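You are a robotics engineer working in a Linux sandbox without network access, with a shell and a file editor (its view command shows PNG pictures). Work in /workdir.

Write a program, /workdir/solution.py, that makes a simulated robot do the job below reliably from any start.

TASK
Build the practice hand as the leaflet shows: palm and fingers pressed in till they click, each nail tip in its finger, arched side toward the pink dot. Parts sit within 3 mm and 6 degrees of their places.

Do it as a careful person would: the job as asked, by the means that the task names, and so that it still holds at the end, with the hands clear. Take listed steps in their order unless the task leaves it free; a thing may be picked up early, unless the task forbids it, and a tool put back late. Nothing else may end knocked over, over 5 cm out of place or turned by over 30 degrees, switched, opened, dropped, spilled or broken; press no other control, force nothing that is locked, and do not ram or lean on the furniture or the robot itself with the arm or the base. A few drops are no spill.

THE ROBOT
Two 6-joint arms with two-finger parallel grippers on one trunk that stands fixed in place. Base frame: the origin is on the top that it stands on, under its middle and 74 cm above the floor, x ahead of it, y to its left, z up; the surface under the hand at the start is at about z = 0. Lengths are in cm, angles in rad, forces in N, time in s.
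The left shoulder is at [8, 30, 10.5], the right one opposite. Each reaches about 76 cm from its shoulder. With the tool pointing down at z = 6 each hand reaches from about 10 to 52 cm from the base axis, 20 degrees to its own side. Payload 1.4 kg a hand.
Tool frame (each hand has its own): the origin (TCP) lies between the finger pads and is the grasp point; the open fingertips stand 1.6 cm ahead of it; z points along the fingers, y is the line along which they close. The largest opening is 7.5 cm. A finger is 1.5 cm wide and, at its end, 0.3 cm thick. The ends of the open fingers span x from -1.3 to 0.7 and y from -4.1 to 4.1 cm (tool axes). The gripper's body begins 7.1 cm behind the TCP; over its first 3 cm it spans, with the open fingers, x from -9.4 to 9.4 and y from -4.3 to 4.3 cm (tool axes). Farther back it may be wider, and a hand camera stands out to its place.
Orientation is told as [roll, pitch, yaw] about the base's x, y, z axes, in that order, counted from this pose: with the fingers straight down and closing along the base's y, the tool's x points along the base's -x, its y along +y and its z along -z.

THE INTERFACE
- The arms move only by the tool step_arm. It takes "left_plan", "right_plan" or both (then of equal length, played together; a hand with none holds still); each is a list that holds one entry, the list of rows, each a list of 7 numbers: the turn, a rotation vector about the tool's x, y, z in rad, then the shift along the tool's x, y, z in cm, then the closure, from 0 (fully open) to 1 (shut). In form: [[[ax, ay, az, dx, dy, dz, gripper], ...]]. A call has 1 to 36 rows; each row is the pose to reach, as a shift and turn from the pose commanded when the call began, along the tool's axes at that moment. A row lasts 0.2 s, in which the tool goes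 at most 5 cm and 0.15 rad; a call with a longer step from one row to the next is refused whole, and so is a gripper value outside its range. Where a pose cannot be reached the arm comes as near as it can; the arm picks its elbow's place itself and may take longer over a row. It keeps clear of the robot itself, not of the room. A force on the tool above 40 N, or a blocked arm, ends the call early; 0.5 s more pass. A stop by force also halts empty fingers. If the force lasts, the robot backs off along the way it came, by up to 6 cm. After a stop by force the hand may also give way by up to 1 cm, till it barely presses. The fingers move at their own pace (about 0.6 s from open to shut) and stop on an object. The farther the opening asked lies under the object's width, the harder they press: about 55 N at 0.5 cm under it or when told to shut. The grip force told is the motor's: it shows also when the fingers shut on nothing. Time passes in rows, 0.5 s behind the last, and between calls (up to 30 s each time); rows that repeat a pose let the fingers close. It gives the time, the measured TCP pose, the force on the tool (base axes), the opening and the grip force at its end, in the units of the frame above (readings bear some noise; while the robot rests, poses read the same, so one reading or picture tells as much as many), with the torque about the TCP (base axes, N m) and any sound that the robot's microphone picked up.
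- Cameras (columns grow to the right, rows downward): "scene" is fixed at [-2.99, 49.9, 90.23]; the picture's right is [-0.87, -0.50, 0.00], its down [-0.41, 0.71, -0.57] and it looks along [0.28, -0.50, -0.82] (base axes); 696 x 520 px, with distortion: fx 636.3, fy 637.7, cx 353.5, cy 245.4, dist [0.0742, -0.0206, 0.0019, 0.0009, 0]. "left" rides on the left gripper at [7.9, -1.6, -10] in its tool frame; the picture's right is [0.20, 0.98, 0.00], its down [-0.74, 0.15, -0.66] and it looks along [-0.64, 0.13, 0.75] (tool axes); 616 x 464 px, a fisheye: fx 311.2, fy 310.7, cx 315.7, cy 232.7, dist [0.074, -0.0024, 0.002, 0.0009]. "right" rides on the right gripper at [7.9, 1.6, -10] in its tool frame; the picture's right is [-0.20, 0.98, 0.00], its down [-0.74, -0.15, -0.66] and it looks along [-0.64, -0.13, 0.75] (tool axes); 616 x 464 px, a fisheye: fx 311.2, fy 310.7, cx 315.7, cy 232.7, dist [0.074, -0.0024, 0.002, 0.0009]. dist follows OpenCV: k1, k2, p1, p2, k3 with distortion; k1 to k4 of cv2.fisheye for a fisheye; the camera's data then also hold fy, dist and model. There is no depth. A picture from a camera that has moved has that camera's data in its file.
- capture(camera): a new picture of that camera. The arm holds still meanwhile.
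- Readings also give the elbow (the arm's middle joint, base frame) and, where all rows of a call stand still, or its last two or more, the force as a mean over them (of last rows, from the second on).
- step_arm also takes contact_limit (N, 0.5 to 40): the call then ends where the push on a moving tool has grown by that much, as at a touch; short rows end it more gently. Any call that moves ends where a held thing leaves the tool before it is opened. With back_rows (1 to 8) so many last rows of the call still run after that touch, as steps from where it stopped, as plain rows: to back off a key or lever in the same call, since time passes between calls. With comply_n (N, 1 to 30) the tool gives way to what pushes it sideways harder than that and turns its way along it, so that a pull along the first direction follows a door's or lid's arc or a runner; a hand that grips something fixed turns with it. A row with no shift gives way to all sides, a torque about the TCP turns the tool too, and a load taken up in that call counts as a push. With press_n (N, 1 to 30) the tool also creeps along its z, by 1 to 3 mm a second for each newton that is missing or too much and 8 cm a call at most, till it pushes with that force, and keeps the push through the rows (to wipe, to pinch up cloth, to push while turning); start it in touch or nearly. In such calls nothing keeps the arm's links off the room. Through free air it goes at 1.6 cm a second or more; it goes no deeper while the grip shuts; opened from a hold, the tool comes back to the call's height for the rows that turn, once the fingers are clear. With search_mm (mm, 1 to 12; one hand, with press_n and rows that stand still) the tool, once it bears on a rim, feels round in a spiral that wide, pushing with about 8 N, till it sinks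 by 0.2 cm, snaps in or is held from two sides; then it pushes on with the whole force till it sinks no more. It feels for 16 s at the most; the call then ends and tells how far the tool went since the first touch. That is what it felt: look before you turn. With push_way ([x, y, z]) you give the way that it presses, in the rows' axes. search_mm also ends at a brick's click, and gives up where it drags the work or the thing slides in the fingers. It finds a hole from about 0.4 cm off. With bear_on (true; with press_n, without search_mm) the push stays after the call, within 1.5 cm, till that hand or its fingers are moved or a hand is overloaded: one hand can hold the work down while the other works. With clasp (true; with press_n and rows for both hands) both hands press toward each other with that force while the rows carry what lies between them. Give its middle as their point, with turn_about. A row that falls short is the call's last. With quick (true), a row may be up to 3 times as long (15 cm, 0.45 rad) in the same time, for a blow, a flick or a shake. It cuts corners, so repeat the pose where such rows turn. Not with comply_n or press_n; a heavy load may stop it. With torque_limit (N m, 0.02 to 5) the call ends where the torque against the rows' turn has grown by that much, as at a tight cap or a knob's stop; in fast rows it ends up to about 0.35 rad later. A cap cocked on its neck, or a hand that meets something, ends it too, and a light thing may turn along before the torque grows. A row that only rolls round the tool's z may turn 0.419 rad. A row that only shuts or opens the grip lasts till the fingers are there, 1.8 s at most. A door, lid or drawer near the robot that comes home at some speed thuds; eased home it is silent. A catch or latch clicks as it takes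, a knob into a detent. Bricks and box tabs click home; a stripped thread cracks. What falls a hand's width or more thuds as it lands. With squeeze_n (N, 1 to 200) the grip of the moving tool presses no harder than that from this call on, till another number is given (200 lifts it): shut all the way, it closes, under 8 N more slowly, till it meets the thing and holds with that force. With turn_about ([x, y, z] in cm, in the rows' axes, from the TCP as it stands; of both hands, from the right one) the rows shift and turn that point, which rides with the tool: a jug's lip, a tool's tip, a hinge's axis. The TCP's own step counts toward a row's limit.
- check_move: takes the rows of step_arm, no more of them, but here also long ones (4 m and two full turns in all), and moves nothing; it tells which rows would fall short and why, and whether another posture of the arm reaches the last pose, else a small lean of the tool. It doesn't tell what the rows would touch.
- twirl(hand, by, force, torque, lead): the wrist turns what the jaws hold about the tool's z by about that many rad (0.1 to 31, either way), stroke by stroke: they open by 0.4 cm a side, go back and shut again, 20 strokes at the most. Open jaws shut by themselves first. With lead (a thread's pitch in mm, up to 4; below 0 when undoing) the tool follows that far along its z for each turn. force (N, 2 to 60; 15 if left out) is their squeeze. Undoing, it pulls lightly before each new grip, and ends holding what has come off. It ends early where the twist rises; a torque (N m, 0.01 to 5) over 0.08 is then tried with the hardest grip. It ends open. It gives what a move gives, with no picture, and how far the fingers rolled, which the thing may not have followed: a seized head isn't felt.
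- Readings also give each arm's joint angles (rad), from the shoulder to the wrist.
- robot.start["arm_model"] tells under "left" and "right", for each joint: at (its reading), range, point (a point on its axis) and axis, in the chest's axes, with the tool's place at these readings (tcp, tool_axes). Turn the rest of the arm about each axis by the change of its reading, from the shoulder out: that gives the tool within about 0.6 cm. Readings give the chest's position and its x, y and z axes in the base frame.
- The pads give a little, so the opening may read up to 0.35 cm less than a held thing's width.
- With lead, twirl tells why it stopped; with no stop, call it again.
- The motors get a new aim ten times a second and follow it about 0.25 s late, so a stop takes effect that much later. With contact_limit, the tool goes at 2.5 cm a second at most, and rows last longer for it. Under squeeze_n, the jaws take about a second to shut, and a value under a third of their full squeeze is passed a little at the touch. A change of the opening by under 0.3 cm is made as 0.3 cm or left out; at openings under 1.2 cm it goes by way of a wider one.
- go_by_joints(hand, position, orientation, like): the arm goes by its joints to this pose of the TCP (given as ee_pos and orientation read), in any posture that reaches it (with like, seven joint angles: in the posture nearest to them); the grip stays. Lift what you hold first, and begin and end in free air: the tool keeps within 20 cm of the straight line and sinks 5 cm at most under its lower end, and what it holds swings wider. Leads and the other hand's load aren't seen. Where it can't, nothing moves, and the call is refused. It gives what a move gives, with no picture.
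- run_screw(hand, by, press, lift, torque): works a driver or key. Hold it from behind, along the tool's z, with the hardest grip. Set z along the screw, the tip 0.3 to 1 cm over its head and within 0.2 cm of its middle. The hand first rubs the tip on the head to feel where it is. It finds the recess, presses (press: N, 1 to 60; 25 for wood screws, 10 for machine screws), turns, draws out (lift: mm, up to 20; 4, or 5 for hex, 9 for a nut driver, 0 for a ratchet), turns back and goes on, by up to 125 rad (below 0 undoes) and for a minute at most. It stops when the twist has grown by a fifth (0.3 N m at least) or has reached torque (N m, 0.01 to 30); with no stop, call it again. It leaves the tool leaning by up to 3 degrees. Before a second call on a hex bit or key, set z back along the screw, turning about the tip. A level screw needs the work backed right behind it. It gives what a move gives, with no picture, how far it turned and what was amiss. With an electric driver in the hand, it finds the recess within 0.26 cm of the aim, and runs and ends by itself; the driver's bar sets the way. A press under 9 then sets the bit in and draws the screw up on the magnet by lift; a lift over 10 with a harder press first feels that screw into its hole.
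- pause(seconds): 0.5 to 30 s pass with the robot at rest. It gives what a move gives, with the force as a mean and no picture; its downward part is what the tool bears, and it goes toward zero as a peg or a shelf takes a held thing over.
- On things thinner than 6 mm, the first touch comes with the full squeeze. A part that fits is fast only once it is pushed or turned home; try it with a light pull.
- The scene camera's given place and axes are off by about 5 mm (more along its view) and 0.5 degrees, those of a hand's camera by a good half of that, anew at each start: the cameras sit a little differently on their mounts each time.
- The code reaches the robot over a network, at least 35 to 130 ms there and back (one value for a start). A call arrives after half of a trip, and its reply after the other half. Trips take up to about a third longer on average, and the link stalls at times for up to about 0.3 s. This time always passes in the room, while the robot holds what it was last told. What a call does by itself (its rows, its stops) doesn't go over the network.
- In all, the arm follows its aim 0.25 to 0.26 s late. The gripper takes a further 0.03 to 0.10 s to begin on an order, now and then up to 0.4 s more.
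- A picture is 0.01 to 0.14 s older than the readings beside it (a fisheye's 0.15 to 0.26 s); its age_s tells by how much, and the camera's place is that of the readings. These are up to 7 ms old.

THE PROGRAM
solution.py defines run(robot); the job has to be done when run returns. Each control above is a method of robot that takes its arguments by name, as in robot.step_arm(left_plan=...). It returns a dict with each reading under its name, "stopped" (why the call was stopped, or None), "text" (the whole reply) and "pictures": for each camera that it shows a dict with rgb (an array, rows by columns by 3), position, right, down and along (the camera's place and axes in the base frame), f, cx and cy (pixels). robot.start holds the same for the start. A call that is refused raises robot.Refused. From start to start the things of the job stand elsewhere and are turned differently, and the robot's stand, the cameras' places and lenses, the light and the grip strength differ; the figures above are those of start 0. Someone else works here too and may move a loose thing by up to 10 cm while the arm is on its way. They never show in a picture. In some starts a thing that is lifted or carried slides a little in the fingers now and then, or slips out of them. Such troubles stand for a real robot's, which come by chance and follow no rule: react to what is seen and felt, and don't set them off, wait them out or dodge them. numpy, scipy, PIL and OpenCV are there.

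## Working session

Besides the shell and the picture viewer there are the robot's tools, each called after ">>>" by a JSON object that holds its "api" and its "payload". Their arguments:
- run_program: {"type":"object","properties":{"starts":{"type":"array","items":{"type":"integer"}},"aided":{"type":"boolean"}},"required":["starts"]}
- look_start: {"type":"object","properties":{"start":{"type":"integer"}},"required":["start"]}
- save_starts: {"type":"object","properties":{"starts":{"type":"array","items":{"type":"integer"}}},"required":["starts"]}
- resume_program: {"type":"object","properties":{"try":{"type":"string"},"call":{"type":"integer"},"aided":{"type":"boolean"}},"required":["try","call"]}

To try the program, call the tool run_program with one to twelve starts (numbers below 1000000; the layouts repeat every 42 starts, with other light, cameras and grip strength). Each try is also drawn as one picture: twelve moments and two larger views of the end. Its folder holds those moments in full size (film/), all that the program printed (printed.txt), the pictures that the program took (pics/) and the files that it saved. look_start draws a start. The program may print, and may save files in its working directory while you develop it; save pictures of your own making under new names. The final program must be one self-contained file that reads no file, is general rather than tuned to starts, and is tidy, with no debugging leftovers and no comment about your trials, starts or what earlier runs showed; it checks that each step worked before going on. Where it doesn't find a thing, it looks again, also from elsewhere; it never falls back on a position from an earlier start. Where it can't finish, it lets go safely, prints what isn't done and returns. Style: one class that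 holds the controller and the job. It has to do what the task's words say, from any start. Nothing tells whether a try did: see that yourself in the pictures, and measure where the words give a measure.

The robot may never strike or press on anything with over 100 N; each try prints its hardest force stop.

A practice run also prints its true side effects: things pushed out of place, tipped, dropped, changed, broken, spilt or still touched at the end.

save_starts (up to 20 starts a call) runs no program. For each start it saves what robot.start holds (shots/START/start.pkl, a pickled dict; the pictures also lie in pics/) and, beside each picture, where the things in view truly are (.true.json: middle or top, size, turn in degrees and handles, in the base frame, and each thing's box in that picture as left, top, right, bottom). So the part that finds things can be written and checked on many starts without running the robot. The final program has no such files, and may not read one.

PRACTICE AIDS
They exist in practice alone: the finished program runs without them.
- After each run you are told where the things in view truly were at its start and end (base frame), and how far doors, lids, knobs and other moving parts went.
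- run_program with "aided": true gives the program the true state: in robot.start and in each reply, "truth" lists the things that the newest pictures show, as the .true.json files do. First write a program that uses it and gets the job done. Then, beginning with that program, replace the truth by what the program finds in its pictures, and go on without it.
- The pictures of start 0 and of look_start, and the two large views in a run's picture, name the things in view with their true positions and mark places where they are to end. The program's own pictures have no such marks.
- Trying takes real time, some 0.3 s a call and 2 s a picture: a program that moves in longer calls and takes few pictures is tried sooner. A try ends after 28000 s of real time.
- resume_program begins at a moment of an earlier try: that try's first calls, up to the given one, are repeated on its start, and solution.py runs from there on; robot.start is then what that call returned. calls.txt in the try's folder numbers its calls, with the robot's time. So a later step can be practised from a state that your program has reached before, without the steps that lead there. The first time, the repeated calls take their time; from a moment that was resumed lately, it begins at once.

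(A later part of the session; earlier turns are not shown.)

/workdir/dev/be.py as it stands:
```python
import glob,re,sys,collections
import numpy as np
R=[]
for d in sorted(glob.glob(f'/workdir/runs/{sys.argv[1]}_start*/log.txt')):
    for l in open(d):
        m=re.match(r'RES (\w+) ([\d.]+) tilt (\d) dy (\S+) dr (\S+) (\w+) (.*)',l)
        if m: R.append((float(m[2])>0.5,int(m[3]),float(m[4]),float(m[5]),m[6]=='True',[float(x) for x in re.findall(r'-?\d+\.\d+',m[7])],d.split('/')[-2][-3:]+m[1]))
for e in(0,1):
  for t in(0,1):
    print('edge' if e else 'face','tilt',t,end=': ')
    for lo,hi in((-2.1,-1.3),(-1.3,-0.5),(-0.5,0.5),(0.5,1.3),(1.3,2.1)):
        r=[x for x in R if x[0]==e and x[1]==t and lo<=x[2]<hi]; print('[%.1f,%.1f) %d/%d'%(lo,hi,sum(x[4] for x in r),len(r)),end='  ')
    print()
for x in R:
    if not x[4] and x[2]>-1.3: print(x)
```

```bash
cd /workdir/dev; python be.py 049 | cut -c1-150; cd ../runs; for n in 232 233 234 235 236 237 238 239 240 241; do echo "== $n"; grep -v "^ \|^==\|^pick\|^held\|^RES\|^errors" 049_start$n/log.txt | cut -c1-90 | uniq -c | head -14; done
```

```text
face tilt 0: [-2.1,-1.3) 0/0  [-1.3,-0.5) 31/34  [-0.5,0.5) 39/43  [0.5,1.3) 24/24  [1.3,2.1) 29/31  
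face tilt 1: [-2.1,-1.3) 0/0  [-1.3,-0.5) 27/34  [-0.5,0.5) 36/43  [0.5,1.3) 17/24  [1.3,2.1) 25/32  
edge tilt 0: [-2.1,-1.3) 0/0  [-1.3,-0.5) 8/11  [-0.5,0.5) 9/13  [0.5,1.3) 4/8  [1.3,2.1) 3/5  
edge tilt 1: [-2.1,-1.3) 0/0  [-1.3,-0.5) 7/11  [-0.5,0.5) 9/13  [0.5,1.3) 6/9  [1.3,2.1) 5/5  
(False, 0, 0.1, 1.3, False, [-1.9, 0.5, 0.1, 1.3, -0.1, 0.4], '232red')
(False, 1, -0.3, -0.2, False, [-1.5, -0.8, 0.0, 3.2, -0.4, 0.3], '232red')
(False, 1, 0.7, 1.1, False, [-1.1, 1.3, -0.1, 4.2, 0.9, 0.3], '232teal')
(False, 1, 1.2, 1.5, False, [-1.0, 1.2, -0.0, 4.3, 0.9, 0.3], '232teal')
(True, 0, -0.7, 0.5, False, [-1.2, -1.2, -0.1, -7.5, 0.9, -0.9], '233red')
(True, 1, -0.7, 0.5, False, [-0.3, -0.4, -0.1, -4.2, -0.1, -0.6], '233red')
(True, 0, -0.1, -1.5, False, [0.7, 0.5, -1.8, -1.8, -0.4, -0.2], '233red')
(True, 0, 0.3, -0.2, False, [0.1, -1.1, -0.1, -7.2, -0.1, -1.5], '233red')
(True, 1, 0.3, -0.2, False, [1.1, 0.9, -1.4, 1.5, -0.3, -1.3], '233red')
(True, 1, 0.6, -1.4, False, [0.8, 0.8, -1.9, 0.6, -0.3, -0.5], '233red')
(False, 1, 0.6, 1.2, False, [-1.0, 1.6, 0.2, 4.4, 0.9, 0.3], '233purple')
(False, 1, 1.7, 0.4, False, [-1.7, 1.3, -0.1, 3.2, 0.4, 0.0], '233purple')
(False, 1, 1.3, 1.6, False, [0.3, 1.2, 0.6, 4.0, 0.0, -0.2], '233teal')
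(False, 0, -0.2, 0.3, False, [0.4, 0.1, -2.5, 1.6, -0.3, 0.4], '234teal')
(False, 1, 1.8, 1.1, False, [-0.7, 1.4, 0.6, 4.2, 0.7, -0.5], '234blue')
(True, 0, 1.2, -1.1, False, [-0.9, -1.8, 0.3, -9.0, 0.8, -0.3], '235red')
(True, 1, 1.2, -1.1, False, [-1.1, -1.7, 0.0, -8.7, 0.4, -0.8], '235red')
(True, 1, -0.7, 1.0, False, [0.4, -1.5, -0.1, -7.8, 0.3, -0.7], '235red')
(True, 0, 0.7, 1.1, False, [0.4, 0.1, -2.7, -1.3, 0.3, -0.5], '235red')
(False, 0, -1.1, 0.1, False, [-1.1, -0.8, -0.8, 0.1, 1.1, 0.1], '235purple')
(False, 1, -1.1, 0.1, False, [-0.2, -1.2, 0.9, 3.5, 0.5, -0.3], '235yellow')
(False, 1, 1.7, 0.6, False, [1.0, 1.1, 0.7, 3.3, 0.1, -0.2], '235teal')
(False, 1, 1.7, 0.3, False, [-0.1, 1.0, 0.8, 3.1, 0.6, -0.1], '235teal')
(False, 1, 1.7, 0.6, False, [-0.8, 1.2, 0.1, 3.5, 0.6, 0.6], '235blue')
(True, 0, -0.8, -0.3, False, [0.6, -0.8, 0.1, -5.5, -0.6, -1.2], '237red')
(True, 1, -0.3, 0.2, False, [0.2, -1.7, -0.1, -8.5, 0.9, -0.5], '237red')
(True, 0, -1.0, -0.3, False, [-0.8, -0.0, -2.3, 0.0, -0.4, -0.2], '237red')
(True, 1, -1.0, -0.3, False, [1.8, -1.6, -0.2, -1.9, -0.9, -1.0], '237red')
(True, 1, 1.1, 0.4, False, [1.5, 1.3, -0.9, 2.5, -0.7, -0.3], '237red')
(True, 0, 1.1, 0.4, False, [0.9, 0.5, -1.8, -0.6, -0.6, -1.7], '237red')
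(False, 1, -0.0, 1.0, False, [0.1, 1.4, 1.1, 4.2, 2.1, 0.2], '237yellow')
(False, 1, 0.4, 0.9, False, [-0.7, 1.0, 1.0, 3.9, 2.4, -0.3], '237teal')
(False, 1, -0.1, 0.5, False, [0.6, 0.9, 0.7, 3.8, 1.0, -0.4], '237teal')
(False, 0, 1.4, -0.7, False, [0.7, 0.1, -0.2, -0.7, 0.7, 0.6], '237teal')
(False, 1, -0.6, 1.4, False, [2.3, -0.4, 0.5, 4.5, 0.9, 0.2], '237blue')
(False, 1, 0.4, 0.9, False, [1.4, 0.9, 0.5, 4.1, 0.6, -0.1], '237blue')
(False, 1, -0.8, 1.1, False, [-2.3, 0.4, 0.2, 4.3, 1.2, -0.8], '238teal')
(False, 1, -1.0, 1.1, False, [-0.2, -0.2, -0.2, 4.7, 0.8, -0.3], '238teal')
(False, 0, -1.0, 1.1, False, [1.0, 0.6, 0.2, 2.4, 0.1, -0.4], '238teal')
(False, 0, -0.2, 0.3, False, [0.5, 1.0, 1.7, 2.2, -0.1, -1.1], '238teal')
(False, 1, -0.2, 0.3, False, [0.3, -1.0, 4.3, 4.1, 0.3, -1.1], '238teal')
(False, 1, -0.8, 1.1, False, [-2.0, 0.7, -1.3, 4.0, 1.5, 0.1], '238blue')
(False, 1, -1.0, 1.1, False, [-2.6, -0.4, -1.5, 4.2, 0.8, 0.2], '238blue')
(False, 0, -1.0, 1.1, False, [-1.5, 0.4, -1.6, 1.8, 1.1, 0.2], '238blue')
(False, 0, -0.2, 0.3, False, [0.8, -0.1, -1.1, 0.0, 1.7, 0.0], '238blue')
(False, 1, -0.2, 0.3, False, [-1.8, 1.5, -1.8, 3.3, 1.1, -0.2], '238blue')
(False, 1, 1.3, -1.3, False, [-1.6, 1.4, 1.2, 1.6, 1.3, -0.5], '238blue')
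(False, 0, 1.3, -1.3, False, [-0.8, 0.5, 2.3, -2.5, 1.4, -0.1], '238blue')
(True, 0, -0.1, 1.0, False, [-0.7, -1.0, -0.1, -6.1, 1.2, -0.8], '239red')
(True, 1, 0.0, 0.9, False, [-0.4, -0.3, -0.1, -3.5, 0.4, -0.8], '239red')
(True, 0, 1.5, 1.4, False, [0.0, 0.1, -0.2, -1.5, -0.0, -0.6], '239red')
(True, 1, 0.4, 0.2, False, [0.0, 0.7, -0.5, 0.5, -0.2, -0.3], '239red')
(True, 0, 0.4, 0.2, False, [0.1, 0.2, -1.5, -0.6, -0.5, -0.7], '239red')
(True, 0, 1.4, -0.8, False, [1.4, -1.9, 0.4, -9.7, -0.7, 0.5], '240yellow')
(True, 0, 0.7, -1.0, False, [0.8, -1.8, 0.2, -9.0, -0.6, 0.4], '240yellow')
(False, 1, 1.0, 1.3, False, [-0.0, 1.3, 0.5, 4.1, 1.7, 0.4], '240teal')
(False, 1, 1.0, 1.3, False, [1.4, 0.9, 0.3, 4.0, -0.5, 1.0], '240blue')
(False, 1, 1.2, 1.1, False, [0.9, 0.9, 0.4, 4.1, 0.1, 0.1], '240blue')
(True, 1, -0.7, -1.6, False, [0.1, -0.5, -0.1, -3.9, 0.6, 0.9], '241red')
(False, 1, -1.1, 1.2, False, [0.4, -1.0, 0.2, 4.5, 0.5, 0.2], '241purple')
(False, 1, 0.9, 0.4, False, [0.0, 1.0, 0.4, 3.3, 1.3, 0.0], '241blue')
== 232
      1 index finger: the index finger wasn't found
      1 yellow nail: the jaws didn't close on the yellow nail
      1 teal nail: the jaws didn't close on the teal nail
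      1 teal nail: the teal nail slipped out of the right hand
      1 blue nail: the jaws didn't close on the blue nail
      1 blue nail: the blue nail slipped out of the right hand
      1 blue nail: the blue nail doesn't show in its place
      1 The hand is built.
      1 ODD 
== 233
      1 shove left 3.4 [5.035 0.011 0.   ] (-16.5   0.7 -27.4| 0.9 20.0 -0.1)
      1 red nail: the red nail slipped out of the left hand
      1 red nail: the red nail doesn't show in its place
      1 red nail: the red nail slipped out of the left hand
      1 red nail: the red nail doesn't show in its place
      1 purple nail: the purple nail doesn't go into its place
      1 blue nail: the blue nail doesn't go into its place
      1 The hand is built.
      1 ODD 
== 234
      1 palm: no free way for the right arm
      1 The hand is built.
      1 ODD 
== 235
      1 shove left 12.0 [ 0.911 -9.457  0.   ] ( 23.4   6.0  73.8| 0.0 -60.6  5.0)
      1 shove left 9.5 [ 3.491 -8.176  0.   ] ( 51.7   5.1  60.7| 0.1 -54.0  4.5)
      1 red nail: the red nail slipped out of the left hand
      1 red nail: the red nail doesn't show in its place
      1 shove left 9.6 [ 5.213 -9.299  0.   ] (-25.1  -0.3  79.9| 0.0 -63.1 -0.3)
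      1 shove left 10.7 [-1.51   6.246  0.   ] (-19.6  -0.1 -23.2|-0.5 71.4  0.1)
      1 The hand is built.
      1 ODD 
== 236
      1 index finger: the index finger isn't where it was
      1 middle finger: the middle finger isn't where it was
      2 ring finger: the ring finger isn't where it was
      1 index finger: the index finger isn't where it was
     19 index finger: no room for the left arm
      1 ring finger: the ring finger isn't where it was
      1 the index finger couldn't be put in its place
      1 Not done: index finger, ring finger, thumb, short finger, red nail, purple nail, yellow na
      1 ODD ind:-257,12,-154/108/90 rin:237,-83,-154/-68/90 thu:150,137,-109/-162/86 sho:308,-62,-
== 237
      1 short finger: the jaws didn't close on the short finger
      1 red nail: the red nail slipped out of the left hand
      1 red nail: the red nail doesn't show in its place
      1 red nail: the red nail isn't where it was
      1 red nail: the red nail is the other way round
      1 The hand is built.
      1 ODD 
== 238
      1 shove right 14.3 [-0.128  9.645  0.   ] (-13.8   5.9  72.1| 0.1 27.7 -2.2)
      1 teal nail: the teal nail doesn't go into its place
      1 blue nail: the blue nail doesn't go into its place
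      1 The hand is built.
      1 ODD 
== 239
      1 palm: no free way for the right arm
      1 red nail: the red nail slipped out of the left hand
      1 red nail: the red nail doesn't show in its place
      1 shove left 8.6 [-6.595 -2.673  0.   ] ( 47.4   0.5  -0.6|-0.2 19.2 -0.0)
      1 red nail: the red nail is the other way round
      1 red nail: the jaws didn't close on the red nail
      1 yellow nail: the yellow nail isn't where it was
      1 yellow nail: no room for the jaws at the yellow nail
      1 yellow nail: the yellow nail slipped out of the left hand
      1 yellow nail: no way to take the yellow nail
      1 yellow nail: the jaws don't get to the yellow nail
      1 yellow nail: the jaws didn't close on the yellow nail
      1 blue nail: the blue nail isn't where it was
      8 blue nail: the blue nail wasn't found
== 240
      1 short finger: the jaws don't get to the short finger
      1 teal nail: the teal nail doesn't go into its place
      1 The hand is built.
      1 ODD 
== 241
     24 wrist piece: the right arm can't go to its rest
      1 palm: no free way for the right arm
      1 The hand is built.
      1 ODD 
```

```bash
cd /workdir; ls dev; wc -l dev/p*.py; ls runs | tail -30
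```

```text
__pycache__
a1.py
a2.py
b1.py
b2.py
b3.py
b_drop.py
b_drop2.py
b_enter.py
b_flat.py
b_jam.py
bdrop.py
be.py
bl.sh
blind.py
build.py
c1.py
c2.py
c3.py
cams.pkl
col.py
ctl.py
dev.py
e.py
e1.py
e2.py
e3.py
ed.py
expl.py
f1.py
f2.py
g1.py
g2.py
g3.py
hs.py
k0.py
kin.py
kin_old.py
leaf.py
lg.py
lib.py
lp.sh
m_fing.py
m_palm.py
m_palm2.py
m_rest.py
mock.py
models.py
mv.py
n1.py
n2.py
nl.py
ns.py
ns2.py
ntl.py
nz.py
old034
old039
old040
old045
old047
p10_geometry.py
p20_shapes.py
p22_space.py
p25_parts.py
p30_vision.py
p35_search.py
p50_control.py
p55_look.py
p57_find.py
p60_plan.py
p70_hands.py
p80_job.py
palm.pkl
pk.py
provoke.py
q1.py
qs.py
r1.py
r2.py
r3.py
rel.py
rl.py
roll.py
rs.py
s1.py
seg.sh
sf.py
sheet.py
short.pkl
sl.py
sol_v1.py
sol_v2.py
sol_v3.py
stands.json
t1.py
t2.py
t3.py
t_chain.py
t_find.py
t_plan.py
thumb.pkl
tl.py
truth.py
v1.py
v2.py
v3.py
v4.py
vis.py
vs.py
vt.py
vz.py
w1.py
whole.py
why.py
ws.py
x_collide.py
yw.py
   231 dev/p10_geometry.py
    86 dev/p20_shapes.py
   153 dev/p22_space.py
   198 dev/p25_parts.py
   204 dev/p30_vision.py
    70 dev/p35_search.py
   449 dev/p50_control.py
   184 dev/p55_look.py
   250 dev/p57_find.py
   220 dev/p60_plan.py
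   381 dev/p70_hands.py
    90 dev/p80_job.py
    13 dev/pk.py
    17 dev/provoke.py
  2546 total
047_start220
047_start221
047_start222
047_start223
047_start224
047_start225
047_start226
047_start227
047_start228
047_start229
047_start230
047_start231
048_start210
048_start211
048_start213
048_start216
048_start219
048_start222
048_start225
048_start228
049_start232
049_start233
049_start234
049_start235
049_start236
049_start237
049_start238
049_start239
049_start240
049_start241
```

```bash
cd /workdir/dev; cat p80_job.py; cat seg.sh; cat whole.py
```

```text
    # ------------------------------------------------------------ the job

    def advance(self, part):
        """Does the next thing that brings a part nearer to its place."""
        if not self.things["stand"].sure:
            return self.locate(self.things["stand"])
        if self.is_arm(part.parent):
            arm, hold = part.parent, self.present_hold(part.parent)
            if part.unseen >= 3:
                return self.lay_down(arm)
            cost = self.place_costs(arm, part, [hold]).min()
            plan = cost > 5.5 and self.plan_handover(arm, part, [hold], np.zeros(1))
            print('held %.1f' % cost, plan and '%.1f' % plan.cost)  # DEV
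            if plan and plan.cost < cost:
                self.shunned.append((arm, self.seat_pose(part) @ hold.T))
                return self.hand_over(arm, plan)
            return self.insert(arm) if cost < 9 else self.lay_down(arm)
        base = self.things[SEATS[part.name].base]
        if part.parent is base and not part.sure:
            return self.inspect_seat(part)
        if part.parent is base and (part.clicked or (part.pushed < 3 and not self.is_askew(part))):
            return self.push_home(part)
        if not self.is_found(part) and part.maybe_seated:
            part.maybe_seated = False
            return self.inspect_seat(part)
        if part.parent is not base and not (self.is_found(part) and (part.parent or part).sure):
            self.locate(part)
        for rack in self.racks_near(self.where(part)) if part.fell else ():
            if not rack.sure:
                self.locate(rack)
        choice = self.choose_pick(part)
        if choice.hold is None or (part.missed >= 3 and part.parent is None):
            return self.shove(part)
        print('pick', part.name, choice.arm.name, '%.1f' % choice.cost, 'tool z', choice.hold.T[:3, 2], 'y', choice.hold.T[:3, 1])  # DEV
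        return self.pick(choice.arm, part, choice.hold)

    def mount(self, part):
        """Works on a part till it is home or the tries are used up."""
        tries, self.sounds, self.shunned = TRIES, [], []
        while tries > 0 and not part.home:
            tries -= 1
            try:
                self.advance(part)
            except Trouble as trouble:
                print(f"{part.name}: {trouble}")
                tries -= trouble.weight - 1
                self.shunned += [(arm, self.where(arm)) for arm in self.arms.values()]
        self.checkpoint(part.name)  # DEV
        if not part.home:
            self.stand_clear()

    def finish(self, step):
        """Mounts the parts of a step; one that resists is tried again after the others."""
        parts = [self.things[name] for name in step]
        for part in parts * 2:
            if not part.home:
                self.mount(part)
        for part in parts:
            if not part.home:
                raise Trouble(f"the {part.name} couldn't be put in its place")

    def stand_clear(self):
        """Sets down what is still held, and takes both hands away from the work."""
        for _ in range(3):
            for arm in self.arms.values():
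                try:
                    if arm.held is not None:
                        self.lay_down(arm)
                    self.park(arm)
                except Trouble as trouble:
                    print(trouble)

    def build(self):
        try:
            self.survey()
            self.checkpoint('survey')  # DEV
            for step in STEPS:
                self.finish(step)
            for name in STEPS[-1]:  # a last look at each nail, which also shows that its finger still stands
                self.things[name].home = self.things[name].sure = False
            self.finish(STEPS[-1])
        except Trouble as trouble:
            print(trouble)
        self.stand_clear()
        missing = [name for name in SEATS if not self.things[name].home]
        print("Not done: " + ", ".join(missing) if missing else "The hand is built.")


def run(robot):
    HandBuilder(robot).build()
#!/bin/bash
# seg.sh run_startK from_checkpoint [lines]
sed -E 's/ [lr]:[a-z ]{3,4}[0-9]+\/[0-9]+//g' /workdir/runs/$1/log.txt | awk -v a="== checkpoint $2" 'index($0,a)==1{f=1} f' | sed -E 's/ +/ /g; s/close_in miss/ci/; s/ strain / s/' | awk '{ if ($1=="look" || $1=="ci") printf "%s;", $0; else print $0 }' | head -${3:-60} | cut -c1-${W:-260}
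import sys; sys.path.insert(0,'/workdir/dev')
from dev import *
def job(robot):
    s=Dev(Counter(robot)); s.build(); s.verdict()
def run(robot):
    quiet(lambda: job(robot),8)
```

```bash
cd /workdir/dev; cat p70_hands.py
```

```text
    # ------------------------------------------------------------ taking and handing over

    def close_in(self, arm, part, hold):
        """Brings the jaws to a hold on a part, by sight."""
        def tool(back=0.0):
            return self.where(part) @ hold.T @ shift(0, 0, -back)

        subject = part.parent if self.is_rack(part.parent) else part
        eyes = [arm, part.parent] if self.is_arm(part.parent) else [arm]
        self.ready_jaws(arm, hold.opening)
        self.travel(arm, self.joints_for(arm, tool(4)), [self.joints_for(arm, tool())])
        if not (self.study(eyes, subject, self.family(part), SLIGHT)
                and (self.shows(part) or self.recognise(self.fit.pics, part, self.family(part), UNSEATED, [JARRED] * 12))):
            subject.sure = False
            raise Trouble(f"the {part.name} isn't where it was")
        subject.sure = True
        self.check_roll(subject)
        if self.room(arm, self.joints_for(arm, tool()), [part]) < -0.25:
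            raise Trouble(f"no room for the jaws at the {part.name}")
        flip, trim = pose(rx(np.pi)), np.zeros(3)
        run = self.run_up(arm, tool(2.2) @ flip, flip, oval(1, 1, 0, count=600))
        for start, back, near, strokes in ((3.2, 2.2, 0.4, 3), (2.2, 0, 0.2, 4)):
            for _ in range(strokes):
                if not self.peck(arm, np.array([tool(start), tool(back)]) @ shift(*trim), run):
                    self.shunned.append((arm, tool()))
                self.settle()
                miss = app(inv(tool(back)), self.where(arm)[:3, 3])
                print('   close_in miss', back, miss * 10)  # DEV
                if hold.flat and not back:
                    miss[2] -= np.clip(miss[2], -0.3, 0)
                blocked = not back and miss[2] < -0.5
                trim -= 0.75 * miss * [1, 1, not blocked]
                if norm(miss) < near and abs(miss @ tool()[2, :3]) < 0.7 * near or norm(miss) > 3 or blocked and norm(miss[:2]) < 0.3:
                    break
            if norm(miss) > 1.75 * near:
                for thing in [subject] + self.racks_near(self.where(part)):
                    thing.sure = False
                self.glide(arm, tool(4))
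                raise Trouble(f"the jaws don't get to the {part.name}")

    def grasp(self, arm, part, hold):
        T = inv(self.where(arm)) @ self.where(part)
        arm.closure = 1.0
        for squeeze, rows in ((5, 7), (hold.squeeze, 3)):
            self.play({arm.name: [arm.aim] * rows}, squeeze_n=squeeze)
        print('   grasp width', arm.opening, hold.width)  # DEV
        if not max(hold.width - 0.7, EMPTY) < arm.opening < hold.width + 0.4:
            (part.parent or part).sure = False
            self.release(arm, hold.opening)
            raise Trouble(f"the jaws didn't close on the {part.name}")
        self.put(part, arm, shift(0, -app(T, hold.point)[1], 0) @ T, IN_SEAT)
        self.loosen(part, self.in_hand(part))
        arm.held, arm.hold = part, hold

    def release(self, arm, opening):
        """Opens the jaws and draws them back."""
        arm.held = arm.hold = None
        self.set_jaws(arm, opening)
        self.glide(arm, self.where(arm) @ shift(0, 0, -4))

    @staticmethod
    def in_hand(part, slide=1, pivot=1, twisted=1):
        """How far a held part may have slid, pivoted and twisted between the pads."""
        into = adjoint(inv(part.T) @ shift(0.05, 0, 0.85))
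        return into @ np.diag(np.square([0.15 * slide, 0.08, 0.15 * slide, 0.045 * twisted, 0.09 * pivot, 0.045 * twisted])) @ into.T

    def check_held(self, eyes, part, about=()):
        """Sees how a part sits in the jaws, where it may have slid; a nail shows well only to the other hand."""
        alone = bool(part.kind.tamps) and len(eyes) == 1
        if alone and part.parent.hold.width < 0.5:
            return
        wider = [self.in_hand(part, 2, 4, 1), self.in_hand(part, 3, 2, 4)] * (1 if alone else 14)
        if not self.study(eyes, part, about, self.in_hand(part), wider):
            if alone:
                return
            part.unseen += 1
            self.things["stand"].sure &= not about
            raise Trouble(f"the {part.name} doesn't show in the jaws")
        part.unseen = 0
        self.check_roll(part)

    def comes_along(self, arm, rack):
        """Lifts the held part a little, and tells whether it has jammed in its rack, which then rises with it."""
        family = self.family(rack)
        self.study([arm], rack, family, SLIGHT)
        start, slot = self.where(arm), (inv(rack.T) @ self.where(arm.held))[:3, 3] * [1, 1, 0]
        self.glide(arm, shift(0, 0, 0.65) @ start, pace=0.1)
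        self.settle()
        pics, memory, merits, into = [self.capture(arm.name)], self.memory(), [], adjoint(shift(*slot))
        for rise in (0, (self.where(arm) - start)[2, 3]):
            self.reframe(rack, shift(0, 0, rise))
            self.loosen(rack, into @ np.diag(np.square([0.1, 0.1, 0.01, 0.05 * rise, 0.1 * rise, 0.015])) @ into.T)
            fit = self.match(pics, family)
            merits.append(sum(item.count * item.score for item in fit.items) - 0.5 * fit.strain)
            self.seen(pics, fit, rack, 'j%.2f' % rise)  # DEV
            self.recall(memory)
        print('   jam', np.round(merits))  # DEV
        return merits[1] > merits[0] + 10

    def pick(self, arm, part, hold):
        place, source = SEATS[part.name], part.parent
        rise = 0.4 + (place.depth if source is self.things[place.base] else PEG)
        part.missed += 1
        self.close_in(arm, part, hold)
        self.grasp(arm, part, hold)
        start = self.where(arm)
        if self.is_rack(source) and self.comes_along(arm, source):
            self.glide(arm, start, pace=0.1)
            self.put(part, source, RACKED[part.name][1], IN_SEAT)
            source.sure = False
            self.release(arm, hold.opening)
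            raise Trouble(f"the {part.name} jams in its rack")
        part.clicked, part.pushed, part.unseen, part.missed = False, 0, 0, 0
        self.glide(arm, shift(0, 0, rise) @ start, pace=0.1)
        self.glide(arm, shift(0, 0, 2) @ self.where(arm))
        self.check_held([arm], part)

    def present_hold(self, arm):
        return SimpleNamespace(**dict(vars(arm.hold), T=inv(arm.held.T)))

    def hand_over(self, giver, plan):
        part, taker = giver.held, self.other(giver)
        self.travel(giver, self.joints_for(giver, plan.place @ plan.given.T))
        self.check_held([giver], part)
        self.close_in(taker, part, plan.taken)
        giver.held = None  # it is no loss if the taker's jaws twist the part out of the giver's
        try:
            self.grasp(taker, part, plan.taken)
        finally:
            giver.held = part if part.parent is giver else None
        self.release(giver, plan.given.opening)
        self.check_held([taker, giver], part)

    def lay_down(self, arm):
        """Sets the held part down on a free spot of the table."""
        part, hold = arm.held, self.present_hold(arm)
        for slant in (0.0, 0.3, 1.2):
            rest = self.resting_place(arm, part, hold, slant)
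            if rest is not None:
                break
        else:
            raise Trouble(f"no way to set the {part.name} down")
        self.travel(arm, self.joints_for(arm, shift(0, 0, 4) @ rest @ hold.T))
        self.glide(arm, shift(0, 0, -0.3) @ rest @ hold.T, pace=0.12)
        self.settle()
        rest[:2, 3] = self.where(part)[:2, 3]
        self.lay_found(part, rest, 0.4, 0.05)
        part.sure = False
        if slant or part.unseen:
            self.lose(part)
        self.release(arm, hold.opening)

    def shove(self, part):
        """Pushes a part that can't be taken as it lies."""
        plan, part.missed = part.parent is None and self.plan_shove(part), 0
        if not plan:
            part.sure = False
            raise Trouble(f"no way to take the {part.name}", 3)
        print('shove', plan.arm.name, '%.1f' % plan.cost, plan.stroke, fmt(twist(inv(self.where(part)) @ plan.after)))  # DEV
        self.close_in(plan.arm, part, plan.hold)
        start = shift(0, 0, -0.3 * plan.hold.flat) @ self.where(plan.arm)
        end = shift(*plan.stroke) @ start
        self.lay_found(part, plan.after, 1.0, 0.2)
        part.sure = False
        self.glide(plan.arm, start, end, pace=0.12)
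        self.glide(plan.arm, shift(*-unit(plan.stroke)) @ end, shift(*(4 * Z - unit(plan.stroke))) @ end)
        self.ready_jaws(plan.arm, FULL_OPENING)

    # ------------------------------------------------------------ seating

    def run_up(self, arm, top, held, aside):
        """A joint motion to lead into a stroke down the z of `top`, so that no joint sticks or turns back in it."""
        ends = self.joints_for(arm, top @ np.array([np.eye(4), shift(0, 0, -1)]) @ held)
        offsets = self.rng.uniform(-1, 1, (600, 6)) * [0.25, 0.25, 0.5, 0.04, 0.04, 0.06]
        offsets[:, :3] += 0.55 * aside + 1.3 * Z
        runs, slope = ends[0] - self.joints_for(arm, top @ nudge(offsets) @ held), ends[1] - ends[0]
        along = np.where(abs(slope) > 0.003, runs * np.sign(slope), abs(runs))
        merit = np.minimum(along / [0.012, 0.02, 0.02, 0.02, 0.02, 0.02], 1).sum(1)
        merit += 100 * np.minimum(margin(ends[0] - runs) - 0.02, 0) + 8 * np.minimum(self.room(arm, ends[0] - runs) - 0.4, 0)
        return runs[merit.argmax()]

    def peck(self, arm, tools, run):
        """One smooth stroke through two tool poses, after drawing back by the run-up."""
        lag = np.where(run < 0, *self.lags(arm, arm.q))
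        top, bottom = self.joints_for(arm, tools, lag)
        back = np.linspace(arm.q, top, 3)[1:].tolist() + np.linspace(top, top - run, 4)[1:].tolist()
        stroke = np.linspace(top, bottom, max(5, int(3.5 * norm(tools[1, :3, 3] - tools[0, :3, 3]))))[1:]
        rows = np.vstack([back, top - run, np.linspace(top - run, top, 7)[1:], stroke, bottom])
        return self.play({arm.name: np.vstack([self.led(arm, rows[:6]), rows[6:] + lag])})

    def offset(self, part):
        return twist(inv(self.seat_pose(part)) @ self.where(part))

    def is_in(self, part):
        offset = self.offset(part)
        return offset[2] < SEATS[part.name].depth - 0.3 and norm(offset[:2]) < 0.33

    def is_askew(self, part):
        """Whether a part stands in its seat in a way that pressing doesn't mend."""
        return norm(self.offset(part)[3:]) > 0.5

    def wriggle(self, arm, part):
        """Bears lightly on a part that has caught the rim of its seat, and turns it to and fro till it slips in."""
        start = self.where(part)
        give = self.pushing(arm, arm.q, start[:3, 3], -3 * Z)
        for before, after in ((0, 1), (1, -1), (-1, 2)):
            tools = start @ pose(rz(0.05 * np.linspace(before, after, 5)[1:])) @ inv(part.T)
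            self.play({arm.name: np.clip(self.led(arm, self.joints_for(arm, tools)) + give, LOW, HIGH)})
            print('   wriggle', after, fmt(self.offset(part) - SEATS[part.name].depth * np.eye(6)[2]))  # DEV
            if self.is_in(part) or norm(self.offset(part)[:2]) > 0.3:
                break

    def square_up(self, arm, part):
        """Turns a part that stands in its seat to the middle of its play."""
        turned = pose(rz(-np.clip(self.offset(part)[5], -0.05, 0.05) * np.linspace(0.25, 1, 4)))
        self.follow({arm.name: self.joints_for(arm, self.where(part) @ turned @ inv(part.T))}, 0.12, learn=False)
        print('   square', fmt(self.offset(part)))  # DEV

    def enter(self, arm, part, eyes):
        """Pecks at a seat till the part is in its mouth, correcting by sight after each stroke."""
        place, trim, aloft = SEATS[part.name], np.zeros(6), True
        about = self.family(self.things[place.base])
        mouth = shift(0, 0, place.depth)
        run = self.run_up(arm, self.seat_pose(part) @ mouth, inv(part.T), place.aside)
        for attempt in range(10):
            heights, back = ((0.8, 0.4), -2 * place.lean) if aloft else ((0.25, -0.65), place.lean)
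            around = 0.05 * np.sqrt(max(attempt - 3, 0)) * (rz(2.4 * attempt) @ X)
            frames = self.seat_pose(part) @ mouth @ pose(rx(place.tilt), np.outer(heights, Z) + back * Y + around)
            self.peck(arm, frames @ nudge(trim) @ inv(part.T), run)
            self.settle()
            miss = twist(inv(frames[1]) @ self.where(part))
            self.recognise([self.capture(eye.name) for eye in eyes], part, about, self.in_hand(part))
            offset = self.offset(part) - twist(mouth)
            print('   peck', attempt, 'miss', fmt(miss), 'off', fmt(offset))  # DEV
            if not aloft and not self.is_in(part) and offset[2] < -0.06 and norm(offset[:2]) < 0.15:
                self.wriggle(arm, part)
            if self.is_in(part):
                return
            sunk = place.depth - self.offset(part)[2]
            if sunk > 0.2:  # beside its seat
                self.glide(arm, shift(0, 0, sunk + 0.3) @ self.where(arm))
            if offset[2] > (1.6 if aloft else 0.6) or norm(trim[:3]) > 2.5 or (aloft and attempt == 3):
                break
            trim -= 0.7 * miss * (1 if aloft else np.array([1, 1, 0, 0, 0, 0.5]))
            aloft &= norm(miss[:3]) > 0.5
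        self.glide(arm, shift(0, 0, 2.5) @ self.where(arm))
        self.things["stand"].sure &= place.base != "stand"
        raise Trouble(f"the {part.name} doesn't go into its place")

    def press(self, arm, tool, point, forces):
        """Bears down on a point in ever harder pulses, till a click is heard or the tool slides past its due pose."""
        q, self.sounds = self.joints_for(arm, tool), []
        give, most = self.pushing(arm, q, point, -Z), LONGEST_LEAD / self.compliance(arm, q, point)
        for force in np.unique(np.minimum(forces, most)):
            pulse = np.r_[np.arange(2, force - 2, 3.5), force, force - 1, force, np.arange(force - 3, 2, -4.5), 2, 2]
            whole = self.play({arm.name: np.clip(q + pulse[:, None] * give, LOW, HIGH)})
            print('   press %.0f' % force, 'c %.2f' % (24 / most), (self.where(arm) - tool)[:3, 3] * 10, self.sounds)  # DEV
            if "snap" in self.sounds or not whole or (tool - self.where(arm))[2, 3] > 0.45:
                break

    def clicked(self):
        return [sound for sound in self.sounds if sound != "thud"][-1:] == ["snap"]

    def insert(self, arm):
        part, other = arm.held, self.other(arm)
        place = SEATS[part.name]
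        base = self.things[place.base]
        turned = part.kind.turns[self.place_costs(arm, part, [self.present_hold(arm)]).argmin()]
        self.reframe(part, inv(turned))

        def tool(height, aside=0.0, yaw=0.0):
            return self.seat_pose(part) @ pose(rz(yaw), height * Z + aside * place.aside) @ inv(part.T)

        way = self.joints_for(arm, np.array([tool(place.depth + 2.3, 1.5), tool(place.depth), tool(0), tool(0) @ shift(0, 0, -4)]))
        self.travel(arm, way[0], way)
        mouth = self.seat_pose(part) @ shift(0, 0, place.depth)
        points = app(mouth, np.stack(grid([-0.6, 0.6], [-0.5], [0.1, 0.8, 1.5]), -1))
        own = unit((tool(place.depth) @ self.cameras[arm.name].T)[:3, 3] - mouth[:3, 3])
        for reach in ((11, 20), (20, 28)):
            if self.watch(other, points, reach, (0.15, 0.9), [part], self.arm_balls(arm, way),
                          lambda ways: norm(np.cross(ways, own)) - 0.5 * ways @ mouth[:3, 1]):
                break
        eyes, about = [arm, other], self.family(base)
        self.check_held(eyes, part, about)
        if not self.shows(base):
            self.things["stand"].sure = False
            raise Trouble(f"the {base.name} isn't where it was")
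        self.glide(arm, tool(place.depth + 1.5, 0.5))
        self.sounds, part.maybe_seated = [], True
        self.enter(arm, part, eyes)
        for attempt in range(3):
            height, yaw = self.offset(part)[[2, 5]]
            ease = 0.2 * (attempt > 0 and height < place.depth - 0.8)
            self.follow({arm.name: self.line(arm, tool(height + ease, 0, yaw), tool(-0.3, 0, yaw))}, 0.12, learn=False)
            self.study(eyes, part, about, self.in_hand(part))
            print('   down', fmt(self.offset(part)))  # DEV
            if self.offset(part)[2] < 0.4:
                break
        height = self.offset(part)[2]
        if not self.is_in(part) or (part.kind.tamps and height > 0.4):
            self.glide(arm, shift(0, 0, place.depth + 2 - height) @ self.where(arm))
            raise Trouble(f"the {part.name} doesn't slide into its place")
        if abs(self.offset(part)[5]) > 0.017 and not self.clicked() and not part.kind.tamps:
            self.square_up(arm, part)
        if place.clicks and not self.clicked():
            self.press(arm, shift(0, 0, -height) @ self.where(arm), self.seat_pose(part)[:3, 3], GRIP_FORCES)
        self.put(part, base, place.T, UNSEATED)
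        self.release(arm, arm.hold.opening)
        self.settle()
        self.judge([self.capture(eye.name) for eye in eyes], part, height)

    def judge(self, pics, part, highest):
        """Sees whether a part is in its seat, how high it stands there, and whether it is home."""
        place, heights = SEATS[part.name], np.arange(0, max(highest, 0) + 0.25, 0.35)
        base, merits = self.things[place.base], []
        for height in heights:
            self.put(part, base, place.T @ shift(0, 0, height), UNSEATED)
            merits.append(self.quality(self.match(pics, self.family(part)), part) if len(heights) > 1 else 1)
        self.put(part, base, place.T @ shift(0, 0, heights[np.argmax(merits)]), UNSEATED)
        if not self.recognise(pics, part, self.family(part), UNSEATED):
            self.lose(part)
            raise Trouble(f"the {part.name} doesn't show in its place")
        offset = self.offset(part)
        print('   released', fmt(offset), self.sounds)  # DEV
        part.sure, part.clicked = True, self.clicked() or (part.clicked and "pop" not in self.sounds)
        part.home = part.clicked if place.clicks else offset[2] < 0.15
        part.home &= norm(offset[:3]) < 0.3 and norm(offset[3:5]) < 0.1 and (part.clicked or not self.is_askew(part))
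        part.home &= not part.kind.tamps or (part.pushed > 0 and offset[3] < 0.026)
        if not part.home or part.kind.tamps:
            self.check_roll(part)
        if part.home:
            self.put(part, base, place.T, IN_SEAT)

    def inspect_seat(self, part):
        """Takes a fresh look at a part's seat, with a free hand."""
        place, seat = SEATS[part.name], self.seat_pose(part)
        family = self.family(self.things[place.base])
        pic = self.look_at(app(seat, part.kind.balls[:, :3]), (14, 24), (0.1, 0.6), family,
                           lambda ways: 1.5 * (place.lean > 0) * abs(ways @ seat[:3, 0]) - ways @ seat[:3, 1])
        if pic is None:
            raise Trouble(f"no view of the {part.name}'s place")
        self.judge([pic], part, place.depth)

    def tamp(self, arm, part, push):
        """Eases a nail back against its bed, which stands it upright and square."""
        face, held, trim = self.seat_pose(part) @ push.face, shift(0, 0, -HOVER) @ inv(push.face) @ push.T, np.zeros(3)
        run = self.run_up(arm, face @ shift(0, 0, HOVER), held, np.zeros(3))
        for gap in (0.3, -0.15, -0.15):
            self.peck(arm, face @ pose(None, np.outer((gap + HOVER, gap), Z) + trim) @ held, run)
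            self.settle()
            miss = (inv(face) @ self.where(arm) @ inv(held))[:3, 3] - gap * Z
            print('   tamp', gap, miss * 10)  # DEV
            if gap < 0 and miss[2] < 0.15:
                break
            trim -= 0.7 * miss
        self.glide(arm, face @ shift(0, 0, 0.3) @ held, pace=0.03)

    def push_home(self, part):
        """Presses with shut jaws on the top of a part that stands in its seat, or on the front of a nail that is down."""
        place, height = SEATS[part.name], self.offset(part)[2]
        pushes = part.kind.tamps if part.kind.tamps and height < 0.15 else part.kind.pushes
        costs = {hand: self.push_costs(arm, part, pushes) for hand, arm in self.arms.items()}
        arm = self.arms[min(costs, key=lambda hand: costs[hand].min())]
        if not np.isfinite(costs[arm.name].min()):
            part.pushed, part.sure = part.pushed + 1, False
            raise Trouble(f"no way to press on the {part.name}")
        push = pushes[costs[arm.name].argmin()]
        print('   push', arm.name, '%.1f' % costs[arm.name].min(), push.T[:3, 2], push.T[:3, 0])  # DEV
        self.close_in(arm, part, push)
        part.pushed, part.sure, face = part.pushed + 1, False, self.where(part) @ push.face
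        if pushes is part.kind.tamps:
            self.tamp(arm, part, push)
        else:
            tool = shift(0, 0, -HOVER - height) @ self.where(part) @ push.T
            self.follow({arm.name: self.line(arm, tool)}, 0.1, learn=False)
            self.press(arm, tool, face[:3, 3], TOP_FORCES if place.clicks else (4,))
        clear = shift(*1.5 * face[:3, 2]) @ self.where(arm)
        self.glide(arm, clear, clear @ shift(0, 0, -3))
        self.inspect_seat(part)
```

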